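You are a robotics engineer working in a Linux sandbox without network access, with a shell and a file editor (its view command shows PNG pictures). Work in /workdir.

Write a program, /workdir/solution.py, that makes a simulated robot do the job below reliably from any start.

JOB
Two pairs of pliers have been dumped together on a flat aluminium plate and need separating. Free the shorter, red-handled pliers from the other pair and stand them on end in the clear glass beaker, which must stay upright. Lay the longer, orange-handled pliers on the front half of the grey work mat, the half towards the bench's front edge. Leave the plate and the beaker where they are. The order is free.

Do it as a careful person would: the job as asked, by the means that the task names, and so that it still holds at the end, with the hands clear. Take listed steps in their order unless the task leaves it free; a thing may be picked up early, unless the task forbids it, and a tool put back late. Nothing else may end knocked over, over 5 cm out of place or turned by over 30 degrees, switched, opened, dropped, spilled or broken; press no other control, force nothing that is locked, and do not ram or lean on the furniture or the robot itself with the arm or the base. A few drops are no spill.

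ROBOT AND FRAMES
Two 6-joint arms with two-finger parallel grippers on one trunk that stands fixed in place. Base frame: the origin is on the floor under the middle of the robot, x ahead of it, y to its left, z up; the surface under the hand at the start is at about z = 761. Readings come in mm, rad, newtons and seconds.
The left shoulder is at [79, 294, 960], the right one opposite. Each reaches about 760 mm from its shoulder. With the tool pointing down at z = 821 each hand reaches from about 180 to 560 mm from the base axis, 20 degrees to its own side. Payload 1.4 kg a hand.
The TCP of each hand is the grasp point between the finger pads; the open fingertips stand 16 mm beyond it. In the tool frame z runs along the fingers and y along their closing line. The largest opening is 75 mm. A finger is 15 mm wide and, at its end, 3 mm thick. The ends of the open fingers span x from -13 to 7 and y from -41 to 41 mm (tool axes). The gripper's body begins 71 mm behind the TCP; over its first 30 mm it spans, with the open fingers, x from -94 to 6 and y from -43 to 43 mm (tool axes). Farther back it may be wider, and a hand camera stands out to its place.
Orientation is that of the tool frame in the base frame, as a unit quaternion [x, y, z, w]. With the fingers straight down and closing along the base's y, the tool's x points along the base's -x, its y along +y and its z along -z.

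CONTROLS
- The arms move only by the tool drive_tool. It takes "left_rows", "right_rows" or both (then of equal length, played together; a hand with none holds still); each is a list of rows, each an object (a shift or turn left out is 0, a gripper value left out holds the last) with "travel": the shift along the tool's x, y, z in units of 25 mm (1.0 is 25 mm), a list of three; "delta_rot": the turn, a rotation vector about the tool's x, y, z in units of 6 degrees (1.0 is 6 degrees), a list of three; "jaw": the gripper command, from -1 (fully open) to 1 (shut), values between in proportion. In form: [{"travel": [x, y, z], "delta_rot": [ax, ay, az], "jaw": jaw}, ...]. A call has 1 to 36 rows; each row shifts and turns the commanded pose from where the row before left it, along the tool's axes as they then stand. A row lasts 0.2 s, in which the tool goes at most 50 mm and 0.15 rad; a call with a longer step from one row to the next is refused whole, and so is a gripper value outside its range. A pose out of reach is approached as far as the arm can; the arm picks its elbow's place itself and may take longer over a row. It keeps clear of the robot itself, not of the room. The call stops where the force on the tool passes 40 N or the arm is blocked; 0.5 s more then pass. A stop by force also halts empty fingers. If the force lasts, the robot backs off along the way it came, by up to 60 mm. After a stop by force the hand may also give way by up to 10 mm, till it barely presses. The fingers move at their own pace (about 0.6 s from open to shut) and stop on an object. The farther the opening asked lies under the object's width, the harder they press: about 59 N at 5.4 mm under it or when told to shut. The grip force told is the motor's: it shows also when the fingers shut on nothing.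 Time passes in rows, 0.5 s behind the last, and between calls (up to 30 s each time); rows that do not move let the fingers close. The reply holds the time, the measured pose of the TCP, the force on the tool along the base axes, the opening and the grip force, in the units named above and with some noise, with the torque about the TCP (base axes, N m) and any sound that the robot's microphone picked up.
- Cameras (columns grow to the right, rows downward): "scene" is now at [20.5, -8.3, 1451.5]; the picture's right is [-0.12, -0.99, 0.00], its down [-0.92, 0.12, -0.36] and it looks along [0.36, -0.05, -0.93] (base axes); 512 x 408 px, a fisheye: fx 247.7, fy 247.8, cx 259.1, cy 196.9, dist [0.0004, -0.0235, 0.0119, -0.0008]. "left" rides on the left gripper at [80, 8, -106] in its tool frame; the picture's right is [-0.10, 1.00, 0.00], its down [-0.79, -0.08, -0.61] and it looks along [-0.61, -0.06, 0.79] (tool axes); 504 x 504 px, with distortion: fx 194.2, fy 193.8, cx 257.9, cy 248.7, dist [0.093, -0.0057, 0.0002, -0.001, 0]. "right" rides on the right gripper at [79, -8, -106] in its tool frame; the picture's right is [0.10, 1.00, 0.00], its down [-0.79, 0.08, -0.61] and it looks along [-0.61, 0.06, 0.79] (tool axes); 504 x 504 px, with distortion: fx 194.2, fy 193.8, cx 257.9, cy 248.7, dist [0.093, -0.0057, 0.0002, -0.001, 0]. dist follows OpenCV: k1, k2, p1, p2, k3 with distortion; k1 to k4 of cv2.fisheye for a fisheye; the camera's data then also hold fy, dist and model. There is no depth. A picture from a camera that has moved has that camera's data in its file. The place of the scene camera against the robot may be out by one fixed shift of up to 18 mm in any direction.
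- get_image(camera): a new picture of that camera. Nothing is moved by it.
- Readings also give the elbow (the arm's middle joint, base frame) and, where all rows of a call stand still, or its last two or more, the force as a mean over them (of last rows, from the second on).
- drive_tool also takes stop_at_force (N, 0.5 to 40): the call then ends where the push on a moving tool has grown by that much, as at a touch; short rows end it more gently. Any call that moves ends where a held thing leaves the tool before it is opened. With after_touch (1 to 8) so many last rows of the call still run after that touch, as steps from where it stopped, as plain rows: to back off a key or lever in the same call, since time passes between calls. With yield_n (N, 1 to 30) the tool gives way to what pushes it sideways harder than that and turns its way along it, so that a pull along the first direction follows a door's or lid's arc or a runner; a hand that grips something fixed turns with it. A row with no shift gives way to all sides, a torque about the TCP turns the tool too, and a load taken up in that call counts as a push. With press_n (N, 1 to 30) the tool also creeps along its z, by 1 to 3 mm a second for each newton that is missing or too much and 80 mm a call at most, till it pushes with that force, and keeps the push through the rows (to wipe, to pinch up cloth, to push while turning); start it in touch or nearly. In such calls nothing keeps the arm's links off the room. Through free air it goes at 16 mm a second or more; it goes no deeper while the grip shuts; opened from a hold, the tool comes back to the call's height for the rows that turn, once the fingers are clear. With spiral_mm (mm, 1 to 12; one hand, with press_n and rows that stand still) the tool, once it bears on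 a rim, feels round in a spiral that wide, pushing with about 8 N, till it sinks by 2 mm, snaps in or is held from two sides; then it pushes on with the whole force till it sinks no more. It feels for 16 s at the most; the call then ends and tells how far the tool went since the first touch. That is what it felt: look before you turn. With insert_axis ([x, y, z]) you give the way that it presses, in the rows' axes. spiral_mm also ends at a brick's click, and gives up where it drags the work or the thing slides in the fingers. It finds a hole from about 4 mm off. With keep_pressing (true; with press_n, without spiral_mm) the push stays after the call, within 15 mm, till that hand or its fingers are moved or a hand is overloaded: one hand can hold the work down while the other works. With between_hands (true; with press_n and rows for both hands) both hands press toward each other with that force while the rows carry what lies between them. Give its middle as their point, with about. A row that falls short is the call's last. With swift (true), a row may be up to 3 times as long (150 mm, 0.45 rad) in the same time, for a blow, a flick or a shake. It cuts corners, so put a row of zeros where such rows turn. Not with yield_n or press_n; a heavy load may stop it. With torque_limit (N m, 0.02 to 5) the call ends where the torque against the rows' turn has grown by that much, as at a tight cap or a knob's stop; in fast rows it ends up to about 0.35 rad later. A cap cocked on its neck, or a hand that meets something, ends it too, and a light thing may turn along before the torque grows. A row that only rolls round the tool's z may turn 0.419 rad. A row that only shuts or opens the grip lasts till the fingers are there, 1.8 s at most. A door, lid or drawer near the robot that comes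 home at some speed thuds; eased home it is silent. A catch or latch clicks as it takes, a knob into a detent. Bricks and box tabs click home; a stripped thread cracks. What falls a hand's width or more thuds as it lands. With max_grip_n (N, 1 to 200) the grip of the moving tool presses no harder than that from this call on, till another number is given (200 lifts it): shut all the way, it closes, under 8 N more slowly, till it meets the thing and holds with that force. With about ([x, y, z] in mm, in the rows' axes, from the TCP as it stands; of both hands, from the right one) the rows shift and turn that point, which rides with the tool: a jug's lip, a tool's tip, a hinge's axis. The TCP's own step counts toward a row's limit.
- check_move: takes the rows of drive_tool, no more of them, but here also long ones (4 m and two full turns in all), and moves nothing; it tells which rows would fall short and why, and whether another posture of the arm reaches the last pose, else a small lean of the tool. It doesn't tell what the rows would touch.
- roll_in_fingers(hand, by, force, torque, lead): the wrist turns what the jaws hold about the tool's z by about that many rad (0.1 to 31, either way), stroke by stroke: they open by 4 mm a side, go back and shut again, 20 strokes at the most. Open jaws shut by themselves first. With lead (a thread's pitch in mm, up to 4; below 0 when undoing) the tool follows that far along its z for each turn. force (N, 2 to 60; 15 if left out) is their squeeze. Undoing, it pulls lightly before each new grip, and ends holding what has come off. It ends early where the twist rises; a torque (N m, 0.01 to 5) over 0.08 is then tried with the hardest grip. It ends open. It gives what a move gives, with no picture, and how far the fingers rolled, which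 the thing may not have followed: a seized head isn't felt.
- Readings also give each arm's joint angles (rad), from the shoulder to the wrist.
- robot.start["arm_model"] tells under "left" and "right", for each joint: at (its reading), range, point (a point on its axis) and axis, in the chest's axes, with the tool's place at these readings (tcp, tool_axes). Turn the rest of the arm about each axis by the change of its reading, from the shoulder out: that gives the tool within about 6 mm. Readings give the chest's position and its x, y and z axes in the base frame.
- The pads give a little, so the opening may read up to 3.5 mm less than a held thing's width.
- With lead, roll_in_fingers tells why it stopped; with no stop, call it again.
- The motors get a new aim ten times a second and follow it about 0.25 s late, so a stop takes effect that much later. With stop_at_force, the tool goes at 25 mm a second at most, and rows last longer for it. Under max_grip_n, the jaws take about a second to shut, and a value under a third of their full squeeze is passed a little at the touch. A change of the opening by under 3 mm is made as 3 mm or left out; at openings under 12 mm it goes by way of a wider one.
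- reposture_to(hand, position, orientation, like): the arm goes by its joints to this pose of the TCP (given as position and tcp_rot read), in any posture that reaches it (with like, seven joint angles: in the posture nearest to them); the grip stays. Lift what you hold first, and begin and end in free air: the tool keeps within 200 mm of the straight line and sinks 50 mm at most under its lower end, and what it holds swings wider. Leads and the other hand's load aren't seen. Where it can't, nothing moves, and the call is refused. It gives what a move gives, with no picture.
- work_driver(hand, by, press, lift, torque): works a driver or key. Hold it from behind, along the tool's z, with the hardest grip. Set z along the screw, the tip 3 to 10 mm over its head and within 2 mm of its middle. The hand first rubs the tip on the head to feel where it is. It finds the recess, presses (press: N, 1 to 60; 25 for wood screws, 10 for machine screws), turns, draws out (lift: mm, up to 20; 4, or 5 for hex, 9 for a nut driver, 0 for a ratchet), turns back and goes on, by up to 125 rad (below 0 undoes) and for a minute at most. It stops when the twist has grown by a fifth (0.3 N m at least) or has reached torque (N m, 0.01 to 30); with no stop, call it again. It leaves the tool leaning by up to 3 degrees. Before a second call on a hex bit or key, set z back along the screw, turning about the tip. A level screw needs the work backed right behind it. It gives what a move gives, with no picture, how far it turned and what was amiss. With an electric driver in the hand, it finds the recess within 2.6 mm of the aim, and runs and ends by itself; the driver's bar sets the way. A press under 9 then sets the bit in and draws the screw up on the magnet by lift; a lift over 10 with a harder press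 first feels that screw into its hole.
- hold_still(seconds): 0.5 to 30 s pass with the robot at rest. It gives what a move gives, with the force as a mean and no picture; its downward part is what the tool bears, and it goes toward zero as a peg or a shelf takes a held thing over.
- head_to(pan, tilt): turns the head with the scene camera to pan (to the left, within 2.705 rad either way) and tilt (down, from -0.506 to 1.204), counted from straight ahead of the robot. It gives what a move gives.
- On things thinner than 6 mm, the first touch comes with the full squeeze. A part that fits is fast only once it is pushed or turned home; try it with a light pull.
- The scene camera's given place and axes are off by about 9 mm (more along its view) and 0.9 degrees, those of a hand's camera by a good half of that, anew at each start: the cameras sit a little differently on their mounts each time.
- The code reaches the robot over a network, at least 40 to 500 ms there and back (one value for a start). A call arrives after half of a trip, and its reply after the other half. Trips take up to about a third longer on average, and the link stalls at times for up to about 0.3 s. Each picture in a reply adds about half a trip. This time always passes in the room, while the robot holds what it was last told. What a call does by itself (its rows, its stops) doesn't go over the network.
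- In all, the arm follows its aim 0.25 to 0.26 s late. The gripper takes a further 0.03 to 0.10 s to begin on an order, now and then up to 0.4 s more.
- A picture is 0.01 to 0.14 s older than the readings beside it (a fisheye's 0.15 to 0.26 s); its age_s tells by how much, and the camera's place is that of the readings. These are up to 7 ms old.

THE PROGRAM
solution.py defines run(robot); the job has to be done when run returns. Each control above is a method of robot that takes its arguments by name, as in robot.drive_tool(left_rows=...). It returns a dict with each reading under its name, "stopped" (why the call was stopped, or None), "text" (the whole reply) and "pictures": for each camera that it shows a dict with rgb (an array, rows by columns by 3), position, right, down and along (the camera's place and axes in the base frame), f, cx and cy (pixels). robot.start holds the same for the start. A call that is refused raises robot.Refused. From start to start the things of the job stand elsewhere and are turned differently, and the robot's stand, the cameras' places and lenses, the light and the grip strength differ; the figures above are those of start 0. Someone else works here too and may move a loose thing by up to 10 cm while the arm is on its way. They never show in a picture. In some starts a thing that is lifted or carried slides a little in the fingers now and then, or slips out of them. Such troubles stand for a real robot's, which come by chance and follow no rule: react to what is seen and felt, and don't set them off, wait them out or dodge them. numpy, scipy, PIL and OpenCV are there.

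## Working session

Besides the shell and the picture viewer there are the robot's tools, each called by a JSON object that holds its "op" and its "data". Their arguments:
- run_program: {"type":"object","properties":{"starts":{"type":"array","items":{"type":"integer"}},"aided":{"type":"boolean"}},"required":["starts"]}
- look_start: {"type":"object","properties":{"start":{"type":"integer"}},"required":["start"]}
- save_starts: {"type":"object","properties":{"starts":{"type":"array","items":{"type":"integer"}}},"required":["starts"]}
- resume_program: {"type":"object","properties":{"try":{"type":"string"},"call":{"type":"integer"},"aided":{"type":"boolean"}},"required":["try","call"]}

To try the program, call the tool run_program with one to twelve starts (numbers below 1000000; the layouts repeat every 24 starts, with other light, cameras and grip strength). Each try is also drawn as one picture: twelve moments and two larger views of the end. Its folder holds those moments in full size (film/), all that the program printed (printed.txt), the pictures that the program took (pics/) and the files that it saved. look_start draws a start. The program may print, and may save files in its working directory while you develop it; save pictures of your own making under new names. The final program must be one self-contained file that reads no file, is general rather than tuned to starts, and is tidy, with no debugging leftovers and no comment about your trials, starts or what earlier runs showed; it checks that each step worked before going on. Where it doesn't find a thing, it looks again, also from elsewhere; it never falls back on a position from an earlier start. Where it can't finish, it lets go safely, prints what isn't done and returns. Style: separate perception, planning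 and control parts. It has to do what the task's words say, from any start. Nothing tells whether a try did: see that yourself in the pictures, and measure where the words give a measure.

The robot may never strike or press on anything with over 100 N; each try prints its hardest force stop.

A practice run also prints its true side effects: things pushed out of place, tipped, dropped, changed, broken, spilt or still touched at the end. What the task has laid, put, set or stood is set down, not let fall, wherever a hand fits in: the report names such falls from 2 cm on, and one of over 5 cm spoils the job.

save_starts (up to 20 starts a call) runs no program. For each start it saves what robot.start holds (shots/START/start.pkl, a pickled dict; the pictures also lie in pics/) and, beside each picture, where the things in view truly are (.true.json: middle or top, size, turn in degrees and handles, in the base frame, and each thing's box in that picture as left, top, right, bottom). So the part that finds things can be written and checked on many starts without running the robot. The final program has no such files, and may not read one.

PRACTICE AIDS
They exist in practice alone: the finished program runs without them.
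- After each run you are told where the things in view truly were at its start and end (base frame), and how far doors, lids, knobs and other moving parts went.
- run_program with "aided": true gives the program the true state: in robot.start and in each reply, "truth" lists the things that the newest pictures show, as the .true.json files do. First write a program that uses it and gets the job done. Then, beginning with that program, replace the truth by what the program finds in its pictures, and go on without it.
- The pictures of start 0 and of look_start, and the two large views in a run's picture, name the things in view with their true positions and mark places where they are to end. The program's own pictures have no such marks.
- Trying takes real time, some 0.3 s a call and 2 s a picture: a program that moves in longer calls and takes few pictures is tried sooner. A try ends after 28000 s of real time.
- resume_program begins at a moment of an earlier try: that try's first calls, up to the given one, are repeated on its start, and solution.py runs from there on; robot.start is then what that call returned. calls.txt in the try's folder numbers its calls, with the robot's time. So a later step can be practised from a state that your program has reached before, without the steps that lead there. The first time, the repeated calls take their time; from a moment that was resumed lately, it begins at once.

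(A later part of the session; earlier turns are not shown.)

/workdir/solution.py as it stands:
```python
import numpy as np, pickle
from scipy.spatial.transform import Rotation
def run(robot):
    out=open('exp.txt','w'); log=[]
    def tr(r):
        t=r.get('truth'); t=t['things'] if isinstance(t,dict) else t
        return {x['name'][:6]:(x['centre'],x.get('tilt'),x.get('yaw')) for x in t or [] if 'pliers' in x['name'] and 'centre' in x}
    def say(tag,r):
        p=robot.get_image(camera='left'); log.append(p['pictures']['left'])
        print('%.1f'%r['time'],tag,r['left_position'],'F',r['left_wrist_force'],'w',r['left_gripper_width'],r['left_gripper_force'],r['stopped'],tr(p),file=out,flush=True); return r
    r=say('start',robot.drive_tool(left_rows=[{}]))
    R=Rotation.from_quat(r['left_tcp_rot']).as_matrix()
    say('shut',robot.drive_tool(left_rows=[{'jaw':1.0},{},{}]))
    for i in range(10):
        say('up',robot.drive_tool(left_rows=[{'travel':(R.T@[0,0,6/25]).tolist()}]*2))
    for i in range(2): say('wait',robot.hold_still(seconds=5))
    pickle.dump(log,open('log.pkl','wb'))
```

View /workdir/dev/a.png

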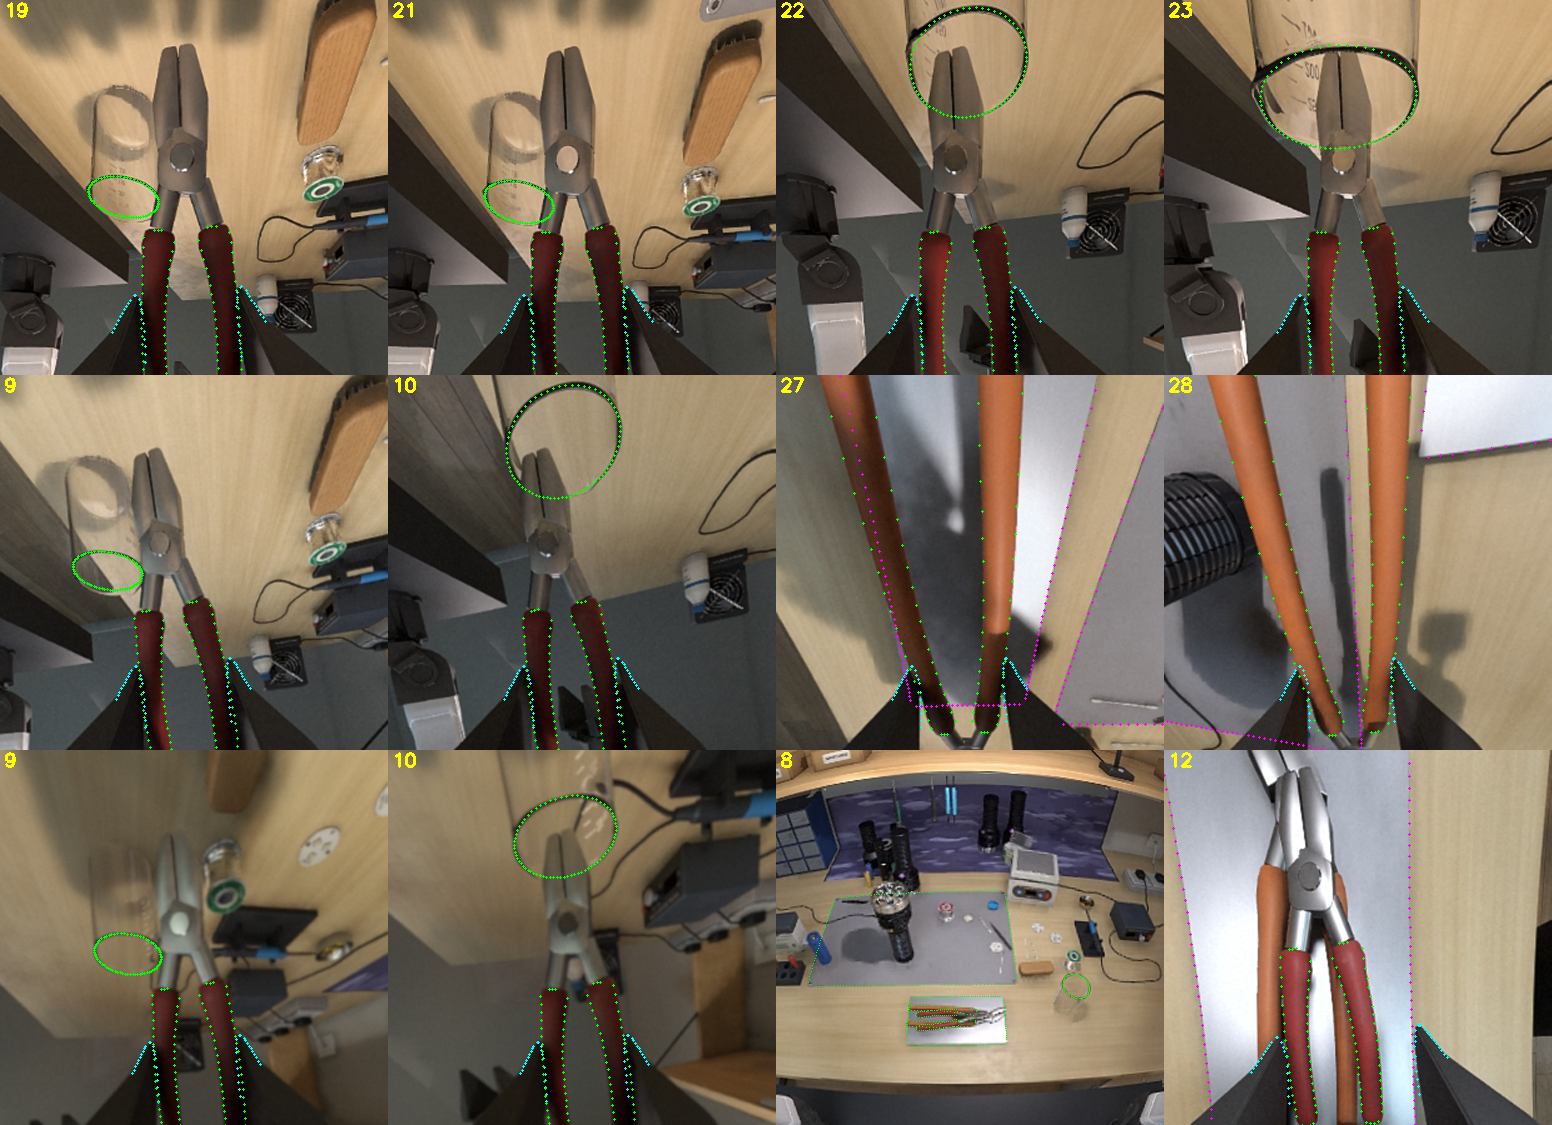

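```bash
cd /workdir && wc -l src/*.py && cat src/build.sh
```

```text
  102 src/p0_base.py
  371 src/p1a_perception.py
  170 src/p1b_survey.py
   64 src/p1c_hand.py
  383 src/p2_planning.py
  410 src/p3_control.py
 1500 total
#!/bin/bash
# build.sh [dev]: joins the parts into solution.py; "dev" appends the development trace
cd /workdir
cat src/p*.py > solution.py
[ "$1" = dev ] && cat dev/dbg.py >> solution.py
python -m py_compile solution.py && wc -l solution.py
```

```bash
cd /workdir && cat src/p0_base.py src/p1a_perception.py
```

```text
"""Separate two pairs of pliers: red on end into the beaker, orange onto the mat.

The file has four parts: geometry, perception, planning and control.
Lengths are in mm, angles in rad, poses are 4 x 4 matrices. The "world" is
the base frame as the scene camera sees it; each hand is tied to that world
anew with every picture that it takes.
"""
import itertools
from dataclasses import dataclass, replace
from functools import cached_property

import cv2
import numpy as np
from scipy import ndimage
from scipy.interpolate import CubicSpline
from scipy.spatial import cKDTree
from scipy.spatial.transform import Rotation

# ============================================================================
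# Geometry
# ============================================================================

DEG = np.pi / 180
UP = np.array([0.0, 0.0, 1.0])

BENCH_Z = 761.0
MAT_Z = BENCH_Z + 1.0
PLATE_Z = BENCH_Z + 8.0
MAT_SIZE = (368.5, 594.0)
PLATE_SIZE = (130.0, 240.0)
RIM_RADIUS = 34.0
RIM_Z = BENCH_Z + 93.5
BEAKER_DEPTH = 89.5

FULL_OPENING = 75.0
FINGER_THICKNESS = 3.0
FINGER_END = np.array([[7.0, 0.0, 16.0], [-12.0, 0.0, 16.0]])


def frame(position=(0, 0, 0), turn=(0, 0, 0)):
    """A pose from a position and a rotation vector or matrix."""
    turn = np.asarray(turn, float)
    pose = np.eye(4)
    pose[:3, :3] = turn if turn.ndim == 2 else Rotation.from_rotvec(turn).as_matrix()
    pose[:3, 3] = position
    return pose


def level_frame(x, y, z, yaw=0.0):
    return frame((x, y, z), (0, 0, yaw))


def flattened(pose, z):
    return level_frame(pose[0, 3], pose[1, 3], z, yaw_of(pose))


def shifted(pose, shift):
    """The pose moved along the world's axes."""
    return frame(shift) @ pose


def inverse(pose):
    return np.linalg.inv(pose)


def carry(pose, points):
    """Points given in a pose's own axes, in the axes that the pose is given in."""
    return np.asarray(points, float) @ pose[:3, :3].T + pose[:3, 3]


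def unit(vectors):
    vectors = np.asarray(vectors, float)
    return vectors / (np.linalg.norm(vectors, axis=-1, keepdims=True) + 1e-12)


def yaw_of(pose):
    return np.arctan2(pose[1, 0], pose[0, 0])


def turn_between(start, end):
    """The rotation vector from one pose to another, in the first one's axes."""
    return Rotation.from_matrix(start[:3, :3].T @ end[:3, :3]).as_rotvec()


def gap(first, second):
    """Distance and angle between two poses."""
    return (np.linalg.norm(first[:3, 3] - second[:3, 3]),
            np.linalg.norm(turn_between(first, second)))


def line_between(start, end, step, turn_step):
    """Evenly spaced poses after start, up to and including end."""
    distance, angle = gap(start, end)
    count = max(1, int(np.ceil(max(distance / step, angle / turn_step))))
    share = np.arange(1, count + 1)[:, None] / count
    poses = np.tile(np.eye(4), (count, 1, 1))
    turns = Rotation.from_rotvec(share * turn_between(start, end)).as_matrix()
    poses[:, :3, :3] = start[:3, :3] @ turns
    poses[:, :3, 3] = start[:3, 3] + share * (end[:3, 3] - start[:3, 3])
    return poses


# ============================================================================
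# Perception
# ============================================================================

class View:
    """A picture with its camera's model and the colour cues drawn from it."""

    WOOD = (0.17, 0.45)  # log(red / green) and log(green / blue) of the bench

    def __init__(self, picture):
        self.rgb = np.asarray(picture["rgb"])
        axes = np.column_stack([picture["right"], picture["down"], picture["along"]])
        self.pose = frame(picture["position"], Rotation.from_matrix(axes).as_matrix())
        self.focal = np.array([picture["f"], picture.get("fy", picture["f"])])
        self.middle = np.array([picture["cx"], picture["cy"]])
        self.dist = np.zeros(5)
        given = picture.get("dist", ())
        self.dist[:len(given)] = given
        self.fisheye = picture.get("model") == "fisheye"
        self.open = np.ones(self.rgb.shape[:2], np.float32)

    @property
    def eye(self):
        return self.pose[:3, 3]

    def project(self, points):
        """Pixels of world points; what the lens cannot see lands outside the picture."""
        x, y, z = np.moveaxis((points - self.eye) @ self.pose[:3, :3], -1, 0)
        k = self.dist
        radius = np.hypot(x, y) + 1e-9
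        if self.fisheye:
            angle = np.minimum(np.arctan2(radius, z), 1.5)
            s = angle ** 2
            gain = angle * (1 + s * (k[0] + s * (k[1] + s * (k[2] + s * k[3])))) / radius
            u, v = x * gain, y * gain
        else:
            depth = np.maximum(z, radius / 2.2)
            a, b = x / depth, y / depth
            s = a * a + b * b
            gain = 1 + s * (k[0] + s * (k[1] + s * k[4]))
            u = a * gain + 2 * k[2] * a * b + k[3] * (s + 2 * a * a)
            v = b * gain + k[2] * (s + 2 * b * b) + 2 * k[3] * a * b
        return np.stack([u, v], -1) * self.focal + self.middle

    def silhouette(self, points, margin):
        """The pixels covered by the hull of these world points."""
        mask = np.zeros(self.open.shape, np.uint8)
        hull = cv2.convexHull(np.round(self.project(points)).astype(np.int32))
        cv2.fillConvexPoly(mask, hull, 1)
        cv2.polylines(mask, [hull], True, 1, 2 * margin + 1)
        return mask > 0

    def hide(self, points, margin):
        self.open[self.silhouette(points, margin)] = 0

    @staticmethod
    def sample(image, pixels):
        return ndimage.map_coordinates(image, [pixels[..., 1], pixels[..., 0]], order=1)

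    @cached_property
    def _logs(self):
        return np.log(cv2.GaussianBlur(self.rgb.astype(np.float32), (0, 0), 0.6) + 8)

    @cached_property
    def chroma(self):
        """Log colour ratios, freed of the camera's cast by way of the wooden bench."""
        a = self._logs[..., 0] - self._logs[..., 1]
        b = self._logs[..., 1] - self._logs[..., 2]
        wood = (b > 0.22) & (b < 0.8) & (a > -0.15) & (a < 0.4) & (self.light > np.log(90))
        if wood.sum() < 2000:
            return a, b
        return a - np.median(a[wood]) + self.WOOD[0], b - np.median(b[wood]) + self.WOOD[1]

    @cached_property
    def light(self):
        return self._logs.mean(-1)

    # Each cue is near 1 on its thing and near 0 or below elsewhere.

    @cached_property
    def red(self):
        a, b = self.chroma
        return (a - b - 0.05) / 0.7

    @cached_property
    def orange(self):
        a, b = self.chroma
        return (np.minimum(a, b + 0.1) - 0.2) / 0.35

    @cached_property
    def grey(self):
        a, b = self.chroma
        return np.minimum((0.5 - b - 0.5 * a) / 0.4, 1.3) - 2 * np.maximum(a - 0.35, 0)

    @cached_property
    def dark(self):
        return 1 - np.exp(self.light) / 130

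    @cached_property
    def line(self):
        """Thin lines that are darker than what lies on both sides of them."""
        size = 5 if self.fisheye else 9
        kernel = cv2.getStructuringElement(cv2.MORPH_ELLIPSE, (size, size))
        depth = cv2.morphologyEx(self.light, cv2.MORPH_BLACKHAT, kernel)
        return np.tanh(depth / (0.15 if self.fisheye else 0.4))

    def edges(self, shape, pixels, across, radius):
        """How far along `across` the shape's edge lies from each pixel, and if there is one."""
        steps = np.arange(-radius - 2, radius + 2.01, 0.25)
        probes = pixels[:, None] + steps[:, None] * across[:, None]
        profile = self.sample(getattr(self, shape.cue), probes)
        if shape.cue == "line":
            strength = ndimage.gaussian_filter1d(profile, 4, axis=1)
        else:
            strength = -12 * ndimage.gaussian_filter1d(profile, 3, axis=1, order=1)
            strength *= np.roll(profile, 8, axis=1) > shape.inside
        blocked = ndimage.minimum_filter1d(self.sample(self.open, probes), 13, axis=1) < 0.99
        strength[blocked] = 0
        favour = (np.abs(steps) <= radius) * (1 - 0.4 * (steps / radius) ** 2)
        best = np.clip((np.minimum(strength, 2) * favour).argmax(1), 1, len(steps) - 2)
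        before, peak, after = (strength[np.arange(len(best)), best + i] for i in (-1, 0, 1))
        fine = (after - before) / np.maximum(4 * peak - 2 * before - 2 * after, 1e-6)
        return steps[best] + 0.25 * np.clip(fine, -1, 1), peak > 0.2, ~blocked[:, len(steps) // 2]


class Outline:
    """A rigid shape, given by points on its edge, their outward normals and their tangents."""

    def __init__(self, cue, points, normals, tangents=None, inside=0.4):
        self.cue, self.inside = cue, inside
        self.points, self.normals = np.asarray(points, float), np.asarray(normals, float)
        self.tangents = np.cross(self.normals, UP) if tangents is None else unit(tangents)

    def outline(self, eye):
        return self.points, self.normals, self.tangents

    def splayed(self, points, splay):
        return points

    @classmethod
    def joined(cls, parts):
        """One shape from several, each given with its pose."""
        points = np.vstack([carry(pose, part.points) for part, pose in parts])
        normals = np.vstack([part.normals @ pose[:3, :3].T for part, pose in parts])
        return cls(parts[0][0].cue, points, normals)

    @classmethod
    def rectangle(cls, size, spacing):
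        corners = np.array([[-1, -1, 0], [1, -1, 0], [1, 1, 0], [-1, 1, 0]]) * [*size, 0] / 2
        points, normals = [], []
        for start, end in zip(corners, np.roll(corners, -1, axis=0)):
            for share in np.linspace(0.04, 0.96, int(np.linalg.norm(end - start) / spacing)):
                points.append(start + share * (end - start))
                normals.append(np.cross(unit(end - start), UP))
        return cls("grey", points, normals)

    @classmethod
    def ring(cls, radius):
        angles = np.linspace(0, 2 * np.pi, 72, endpoint=False)
        normals = np.column_stack([np.cos(angles), np.sin(angles), 0 * angles])
        return cls("line", radius * normals, normals)

    @classmethod
    def fingertips(cls, opening):
        """The fingers' ends as the hand's camera sees them, in the tool's axes."""
        strokes = [((4, 0, 16), (-6, 0, 16), (0, -1, 0), 4),
                   ((-11, 0, 13), (-27, 0, -2), (0, -1, 0), 6),
                   ((7, 3.6, 12), (6, 7.5, -12), (0, 1, 0), 10),
                   ((7, 1.3, 16), (7, 1.9, 16), (1, 0, 1), 3)]
        points, normals, tangents = [], [], []
        for side in (np.array([1, 1, 1]), np.array([1, -1, 1])):
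            for start, end, normal, count in strokes:
                points += list((np.linspace(start, end, count) + (0, opening / 2, 0)) * side)
                normals += [unit(normal) * side] * count
                tangents += [np.subtract(end, start) * side] * count
        return cls("dark", points, normals, tangents, inside=-0.3)


class Pliers:
    """A kind of pliers, known by its two coloured handles.

    Its x runs toward the head, its z stands square on its flat side, and its origin
    lies midway between the handles. Each handle may be splayed outward about the pivot.
    """

    inside = 0.25
    HALF_THICKNESS = 7.0

    def __init__(self, cue, end, collar, pivot, spread, radius, head):
        self.cue, self.end, self.collar, self.pivot, self.head = cue, end, collar, pivot, head
        self.tip = head[-1][0]
        stations = np.linspace(end, collar, len(spread))
        self.spread = CubicSpline(stations, spread)
        self.radius = CubicSpline(stations, radius)

    def width(self, x, splay=0.0):
        x = np.clip(x, self.end, self.collar)
        return 2 * float(self.spread(x) + self.radius(x) + (self.pivot - x) * np.tan(splay))

    def splayed(self, points, splay):
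        x, y, z = (points - (self.pivot, 0, 0)).T
        angle = -splay * np.sign(y) * (x < 0)
        cos, sin = np.cos(angle), np.sin(angle)
        return np.column_stack([self.pivot + x * cos - y * sin, x * sin + y * cos, z])

    def outline(self, eye):
        x = np.linspace(self.end + 7, self.collar - 4, 20)
        points, normals = [], []
        for side in (1, -1):
            middles = np.column_stack([x, side * self.spread(x), 0 * x])
            along = np.column_stack([1 + 0 * x, side * self.spread(x, 1), 0 * x])
            across = unit(np.cross(along, middles - eye))
            axes = np.column_stack([self.radius(x), self.radius(x), self.HALF_THICKNESS + 0 * x])
            bulge = axes * unit(axes * across)
            points += [middles + bulge, middles - bulge]
            normals += [across, -across]

            cap = np.array([self.end + 5, side * self.spread(self.end), 0])
            sideways = unit(np.cross(cap - eye, (1, 0, 0)))
            back = unit(np.cross(cap - eye, sideways))
            fan = unit([back + k * sideways for k in (-0.6, -0.2, 0.2, 0.6)])
            axes = np.array([5, self.radius(self.end), self.HALF_THICKNESS])
            points.append(cap + axes * unit(axes * fan))
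            normals.append(fan)

            points.append([(self.collar, side * self.spread(self.collar) + y, 5) for y in (-2, 0, 2)])
            normals.append([(1, 0, 0)] * 3)
        points, normals = np.vstack(points), np.vstack(normals)
        return points, normals, unit(np.cross(normals, points - eye))

    @cached_property
    def parts(self):
        """The head and the two handles, each by points on its hull."""
        handle = np.array([(x, self.spread(x) + side * self.radius(x), 0)
                           for x in np.linspace(self.end, self.collar, 6) for side in (-1, 1)])
        head = self.footprint[self.footprint[:, 0] >= self.collar]
        return [np.vstack([part + self.HALF_THICKNESS * UP, part - self.HALF_THICKNESS * UP])
                for part in (head, handle, handle * (1, -1, 1))]

    @cached_property
    def rods(self):
        """Points along the middle of the shut pair's handles and jaws."""
        x = np.arange(self.end + 5, self.tip, 4.0)
        y = np.where(x < self.collar, self.spread(x),
                     np.interp(x, *np.transpose(self.head)) - self.HALF_THICKNESS)
        return np.vstack([np.column_stack([x, side * y, 0 * x]) for side in (1, -1)])

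    @cached_property
    def footprint(self):
        """Points along the shut pair's outer edges and middle."""
        handles = [(x, self.width(x) / 2) for x in np.linspace(self.end, self.collar, 8)]
        return np.array([(x, side * half, 0) for x, half in handles + self.head for side in (-1, 0, 1)])


RED = Pliers("red", end=-50.6, collar=51.2, pivot=81.5, spread=(20.3, 20.8, 20.3, 17.7, 13.2),
             radius=(6.1, 6.4, 6.4, 6.8, 8.5), head=[(75, 14), (100, 12), (122, 7)])
ORANGE = Pliers("orange", end=-80.3, collar=87.6, pivot=117.0, spread=(21.7, 22.5, 22.1, 19.0, 13.7),
                radius=(6.2, 6.4, 6.2, 7.0, 9.0), head=[(112, 20), (137, 25), (162, 24)])
PLATE = Outline.rectangle(PLATE_SIZE, 6)
MAT = Outline.rectangle(MAT_SIZE, 10)
RIM = Outline.ring(RIM_RADIUS)


@dataclass
class Placed:
    """A shape at a pose, and how well a picture bears that out."""

    shape: object
    pose: np.ndarray
    splay: float = 0.0
    hits: int = 0       # outline points that lie on an edge
    visible: int = 0    # outline points that the picture could show

    def sound(self, share, hits):
        return self.hits >= max(hits, share * self.visible)

    def at(self, pose):
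        return replace(self, pose=pose)

    def points(self, own_points):
        return carry(self.pose, self.shape.splayed(own_points, self.splay))

    @property
    def footprint(self):
        return self.points(self.shape.footprint)


def best_of(matches):
    return max(matches, key=lambda match: match.hits)


def leeway(xy, z, tilt, yaw, splay=0.01):
    """How far a fit may stray: mm in and out of the shape's plane, then degrees."""
    return np.array([xy, xy, z, tilt * DEG, tilt * DEG, yaw * DEG, splay * DEG])


def search(view, guess, reach, turns, cell=2.0):
    """Slide and turn a shape in its own plane; the best place for each turn, best first."""
    shape = guess.shape
    points, normals, _ = shape.outline(1e4 * UP)
    points = shape.splayed(points, guess.splay)
    if shape.cue == "line":
        taps, weights = [points, points - 7 * normals, points + 7 * normals], [1, -0.5, -0.5]
    else:
        taps, weights = [points - 4 * normals, points + 4 * normals], [1, -1]
    weights = np.repeat(weights, len(points)).astype(np.float32)
    taps = np.vstack(taps)

    border = int(np.linalg.norm(taps[:, :2], axis=1).max() / cell) + 2
    half = (np.broadcast_to(reach, 2) / cell).astype(int)
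    x, y = np.meshgrid(*(np.arange(-h - border, h + border + 1) * cell for h in half), indexing="ij")
    pixels = view.project(carry(guess.pose, np.stack([x, y, 0 * x], -1)))
    neutral = 0.0 if shape.cue == "line" else 0.5
    plane = view.sample((np.clip(getattr(view, shape.cue), 0, 1) - neutral) * view.open, pixels)

    found = []
    for turn in turns:
        score = np.zeros(2 * half + 1, np.float32)
        cells = np.round(carry(level_frame(0, 0, 0, turn), taps)[:, :2] / cell).astype(int) + border
        for (i, j), weight in zip(cells, weights):
            score += weight * plane[i:i + score.shape[0], j:j + score.shape[1]]
        best = (np.unravel_index(score.argmax(), score.shape) - half) * cell
        found.append((score.max(), guess.at(guess.pose @ level_frame(*best, 0, turn))))
    return [place for _, place in sorted(found, key=lambda entry: -entry[0])]


def fit(view, guess, stray, radii, start=None):
    """Adjust a shape's pose and splay till its outline lies on the picture's edges.

    `stray` is a leeway round the guess; each radius (pixels) is one round of looking for edges.
    """
    shape = guess.shape
    state = np.zeros(7)
    if start is not None:
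        state[:6] = np.r_[carry(inverse(guess.pose), start[:3, 3]), turn_between(guess.pose, start)]
    stiffness = np.diag(1 / stray ** 2)
    nudges = np.diag([0.05] * 3 + [0.0005] * 4)

    def pose_at(values):
        return guess.pose @ frame(values[:3], values[3:6])

    def pixels_of(points, values):
        return view.project(carry(pose_at(values), shape.splayed(points, guess.splay + values[6])))

    for radius in radii:
        points, normals, tangents = shape.outline(carry(inverse(pose_at(state)), view.eye))
        pixels = pixels_of(points, state)
        across = unit(pixels_of(points + tangents, state) - pixels)[:, ::-1] * (1, -1)
        across *= np.sign((across * (pixels_of(points + normals, state) - pixels)).sum(1))[:, None]
        shift, found, visible = view.edges(shape, pixels, across, radius)
        goals, across, points = (pixels + shift[:, None] * across)[found], across[found], points[found]

        def misses(values):
            return ((pixels_of(points, values) - goals) * across).sum(1)

        for _ in range(4):
            miss = misses(state)
            slope = np.column_stack([(misses(state + n) - miss) / n.sum() for n in nudges])
            weighted = slope.T / (1 + (miss / max(0.5, radius / 4)) ** 2)
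            state = state - np.linalg.solve(weighted @ slope + stiffness,
                                            weighted @ miss + stiffness @ state)
    hits = int((np.abs(misses(state)) < 1.2).sum())
    return Placed(shape, pose_at(state), guess.splay + state[6], hits, int(visible.sum()))


def locate(view, guess, reach, turns, stray, radii, cell=2.0, tries=3):
    """Search for a shape round a guess, and refine the best places found."""
    places = search(view, guess, reach, np.asarray(turns) * DEG, cell)
    return best_of([fit(view, place, stray, radii) for place in places[:tries]])
```

```bash
cd /workdir && cat src/p1b_survey.py src/p1c_hand.py
```

```text
# -- The scene camera's picture -----------------------------------------------

@dataclass
class Scene:
    """What the scene camera shows; the plate and the beaker's rim are None if it does not."""

    mat: np.ndarray
    plate: np.ndarray
    rim: np.ndarray
    lying: dict
    red_stands: bool
    clutter: np.ndarray


def head_down(azimuth):
    """The red pliers on end, with their tip at the origin and their underside toward azimuth."""
    return (level_frame(0, 0, 0, azimuth) @ frame(turn=(0, np.pi / 2, 0))
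            @ frame((-RED.tip, 0, 0), (np.pi, 0, 0)))


def beaker_points(rim, loaded):
    """Points on the beaker's wall and, if it is loaded, round the pliers that stick out."""
    heights = np.arange(BENCH_Z - RIM_Z, 95 if loaded else 1, 8.5)
    return carry(rim, np.vstack([RIM.points[::3] * (1 + max(z, 0) / 80) + z * UP for z in heights]))


def ground_under(pose, plate):
    on_plate = plate is not None and np.all(
        np.abs(carry(inverse(plate), carry(pose, (45, 0, 0)))[:2]) < np.array(PLATE_SIZE) / 2)
    return PLATE_Z if on_plate else BENCH_Z


def overlap(under, upper):
    return cKDTree(under.footprint).query(upper.footprint[1::3])[0].min() < 18


def find_lying(view, pliers, plate, other=None):
    """Look all over the bench for a pair that lies flat, maybe on top of the other one."""
    stray = leeway(5, 2, 3, 5, 2)
    matches = []
    for splay in np.array([0, 4, 8, 13]) * DEG:
        guess = Placed(pliers, level_frame(420, 30, PLATE_Z + 8), splay)
        matches.append(locate(view, guess, (280, 500), range(0, 360, 6), stray, (3, 2, 1.5), 3, 5))
        if matches[-1].sound(0.8, 50):
            break
    match = best_of(matches)
    if not match.sound(0.6, 50):
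        return None
    z = ground_under(match.pose, plate) + 8
    if other is not None and overlap(other, match):
        z = other.pose[2, 3] + 12
    sight = match.pose[:3, 3] - view.eye
    pose = flattened(shifted(match.pose, sight * (z - match.pose[2, 3]) / sight[2]), z)
    return fit(view, match.at(pose), stray, (2, 1.5))


def wholeness(view, rim):
    """How clearly a ring shows in its weakest third; cable loops and busy things score low."""
    on, inside, outside = (view.sample(view.line, view.project(carry(rim, RIM.points * scale)))
                           for scale in (1, 0.75, 1.25))
    beside = (inside + outside) / 2
    shown = np.clip((on - beside) / 0.3, 0, 1)
    return ndimage.uniform_filter1d(shown, len(shown) // 3, mode="wrap").min() - 2 * np.median(beside)


def find_whole_rim(view):
    """Look all over the bench for the beaker's rim, with little or nothing in front of it."""
    rims = [locate(view, Placed(RIM, level_frame(x, y, RIM_Z)), 60, [0], leeway(5, 2, 0.3, 0.01), (2, 1.5)).pose
            for x in range(200, 561, 120) for y in range(-480, 481, 120)]
    rim = max(rims, key=lambda pose: wholeness(view, pose))
    return flattened(rim, RIM_Z) if wholeness(view, rim) > 0.25 else None


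def find_standing(view, rim):
    """Look for the red pliers head down near a rim; tells how well they fit, and where they stand."""
    x, y = np.mgrid[-140:141:2, -140:141:2]
    points = carry(rim, np.stack([x, y, 12 + 0 * x], -1))
    red = view.sample(view.red, view.project(points)) > 0.2
    if red.sum() < 50:
        return 0, rim
    middle = flattened(frame(np.median(points[red], axis=0)), RIM_Z)
    if gap(middle, rim)[0] > RIM_RADIUS + 10:
        rim = middle
    foot = shifted(rim, -BEAKER_DEPTH * UP)
    stray = np.array([3, 6, 6, 0.3, 0.15, 0.15, 0.06])
    hits = 0
    for lean in [np.zeros(3), *(16 * DEG * RIM.normals[::12])]:
        for spin in np.arange(0, 180, 30) * DEG:
            pose = foot @ frame(-45 * np.cross(lean, UP), lean) @ head_down(spin)
            hits = max(hits, fit(view, Placed(RED, pose, 7 * DEG), stray, (4, 2, 1.5)).hits)
    return hits, rim


def pale_streaks(view, region):
    """Thin, pale things that stand out of the grain on an even surface."""
    ground = ndimage.median_filter(view.light, 9)
    rise = ndimage.gaussian_filter(view.light - ground, 0.7)
    even = ndimage.minimum_filter(view.light, 9) > ground - 0.2
    inner = ndimage.binary_erosion(region, iterations=6)
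    return inner & even & (rise > max(0.03, 6.5 * np.median(np.abs(rise[inner]))))


def bare_pixels(view, mat):
    """Where the scene camera sees nothing but bench or mat, lit or in shadow."""
    (a, b), light = view.chroma, view.light
    on_mat = view.silhouette(carry(mat, MAT.points), 2)
    usual_a, usual_b, usual_light = (np.median(image[on_mat]) for image in (a, b, light))
    mat_like = on_mat & (np.abs(a - usual_a) < 0.25) & (np.abs(b - usual_b) < 0.25)
    wood_like = (a > 0.02) & (a < 0.28) & (b > 0.2) & (b < 0.7)
    speckled = np.abs(light - ndimage.median_filter(light, 7)) > 0.11
    pale = on_mat & (light - ndimage.median_filter(light, 21) > 0.16) & (light > usual_light + 0.15)
    taken = ~(mat_like | wood_like) | speckled | pale | (light < usual_light - 1.1)
    taken |= ndimage.binary_dilation(pale_streaks(view, on_mat))
    return cv2.morphologyEx(taken.astype(np.uint8), cv2.MORPH_CLOSE, np.ones((5, 5))) == 0


def clutter_points(view, bare):
    """Points that things standing on the bench may take up, judged by their silhouettes."""
    x, y = np.meshgrid(np.arange(130, 860, 6.0), np.arange(-560, 640, 6.0), indexing="ij")

    def seen(image, z):
        return view.sample(image, view.project(np.stack([x, y, z + 0 * x], -1)))

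    lit = bare & (view.light > np.median(view.light[bare]) - 0.5)
    front_edge = x[np.argmax(seen(1.0 * lit, BENCH_Z).mean(1) > 0.6), 0]
    standing = x > front_edge + 20
    points = [np.column_stack([x[~standing], y[~standing], BENCH_Z + 0 * x[~standing]])]
    for level in range(30):
        z = BENCH_Z + 2 + 10 * level
        if level % 4 == 3:
            standing = ndimage.binary_dilation(standing)  # things may widen toward the top
        standing &= seen(1.0 * bare, z) < 0.6
        points.append(np.column_stack([x[standing], y[standing], z + 0 * x[standing]]))
    return np.vstack(points)


def read_scene(view, last_mat=None, last_rim=None):
    """Find the things of the job; the mat levels the picture and anchors the world."""
    match = locate(view, Placed(MAT, level_frame(650, 150, MAT_Z)), (200, 350), range(-20, 21, 2),
                   leeway(20, 20, 1.5, 3), (4, 3, 2, 2), 3)
    if not match.sound(0.5, 70):
        return None
    mat = flattened(match.pose, MAT_Z)
    if last_mat is not None and gap(mat, last_mat)[0] < 20:
        mat = last_mat
    view.pose = mat @ inverse(match.pose) @ view.pose
    bare = bare_pixels(view, mat)

    match = locate(view, Placed(PLATE, level_frame(380, 50, PLATE_Z)), (200, 300), range(-90, 90, 4),
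                   leeway(10, 1, 0.3, 5), (3, 2, 2), 3)
    plate = flattened(match.pose, PLATE_Z) if match.sound(0.6, 60) else None
    if plate is not None:
        bare |= view.silhouette(carry(plate, PLATE.points), 3)

    orange = find_lying(view, ORANGE, plate)
    red = find_lying(view, RED, plate, orange)
    rim, red_stands = find_whole_rim(view), False
    if rim is not None or last_rim is not None:
        hits, place = find_standing(view, last_rim if rim is None else rim)
        red_stands = hits > (40 if red is None else red.hits)
        if red_stands and rim is None:
            rim = place
    if rim is not None:
        bare |= view.silhouette(beaker_points(rim, red_stands), 2)
    lying = {pair.shape: pair for pair in (orange, None if red_stands else red) if pair}
    for pair in lying.values():
        bare |= view.silhouette(pair.footprint, 4)
    return Scene(mat, plate, rim, lying, red_stands, clutter_points(view, bare))


# -- The hands' pictures ------------------------------------------------------

def find_fingers(view, tool, opening):
    """Where the hand's camera sees its own fingers; `tool` is where they should be."""
    guess = Placed(Outline.fingertips(opening), tool)
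    starts = [tool @ frame((0.8 * up, side, 0.6 * up)) for up in (-10, 0, 10) for side in (-5, 0, 5)]
    match = best_of([fit(view, guess, leeway(8, 8, 0.01, 0.01), (6, 4, 2, 2), start) for start in starts])
    return match if match.sound(0, 34) else None


def hide_gripper(view, tool, opening):
    finger = np.array([(7, 0, 16), (-8, 0, 16), (7, 3, 16), (7, 0, -58), (2, 27, -58),
                       (-94, 0, -65), (-94, 20, -65)]) + (0, opening / 2, 0)
    body = [(x, y, z) for x in (6, -94) for y in (-55, 55) for z in (-66, -100)]
    for part in (finger, finger * (1, -1, 1), body):
        view.hide(carry(tool, part), 3)


def hide_pliers(view, pair):
    for part in pair.shape.parts:
        view.hide(pair.points(part), 2)


def find_held(view, tool, load):
    """Where a pair sits in the fingers; it may have slid along them or sagged."""
    stray = np.array([15, 2, 4, 4 * DEG, 15 * DEG, 6 * DEG, 0.3 * DEG])
    matches = []
    for sag in np.array([0, -12, 12, -25, 25]) * DEG:
        guess = load.at(tool @ frame(turn=(0, sag, 0)) @ load.pose)
        matches.append(locate(view, guess, (40, 4), [0], stray, (8, 5, 3, 2, 2), tries=1))
        if matches[-1].sound(0.8, 25):
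            break
    return best_of(matches) if best_of(matches).sound(0.5, 22) else None


def find_near(view, pair, reach):
    """A lying pair, near where it is expected."""
    match = locate(view, pair, reach, range(-12, 13, 4), leeway(8, 4, 5, 5, 1.5), (8, 5, 3, 2, 2))
    return match if match.sound(0.7, 30) else None


def find_plate(view, plate):
    match = locate(view, Placed(PLATE, plate), 50, range(-8, 9, 4), leeway(20, 15, 4, 4), (14, 8, 4, 2, 2))
    return match if match.sound(0.7, 40) else None


def find_ground(view, scene, spot):
    """Where a spot on the bench appears to be, judged by the edges of mat and plate."""
    parts = [(shape, inverse(spot) @ pose) for shape, pose in ((MAT, scene.mat), (PLATE, scene.plate))
             if pose is not None]
    guess = Placed(Outline.joined(parts), spot)
    match = best_of([fit(view, guess, leeway(6, 6, 3, 3), (first, 10, 5, 3, 2)) for first in (10, 18, 28)])
    return match if match.sound(0.5, 22) else None


def find_rim(view, rim, reach):
    """The beaker's rim, up to `reach` from where it is expected, sideways or in height."""
    guess, matches = Placed(RIM, rim), []
    for rise in np.linspace(-reach, reach, 1 + 2 * int(reach / 9)) * 0.8:
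        start = search(view, guess.at(shifted(rim, rise * UP)), reach, [0], 1.5)[0]
        matches.append(fit(view, guess, leeway(reach / 2, reach / 3, 2.5, 0.01), (7, 4, 3, 2, 2), start.pose))
    return best_of(matches) if best_of(matches).sound(0.65, 25) else None
```

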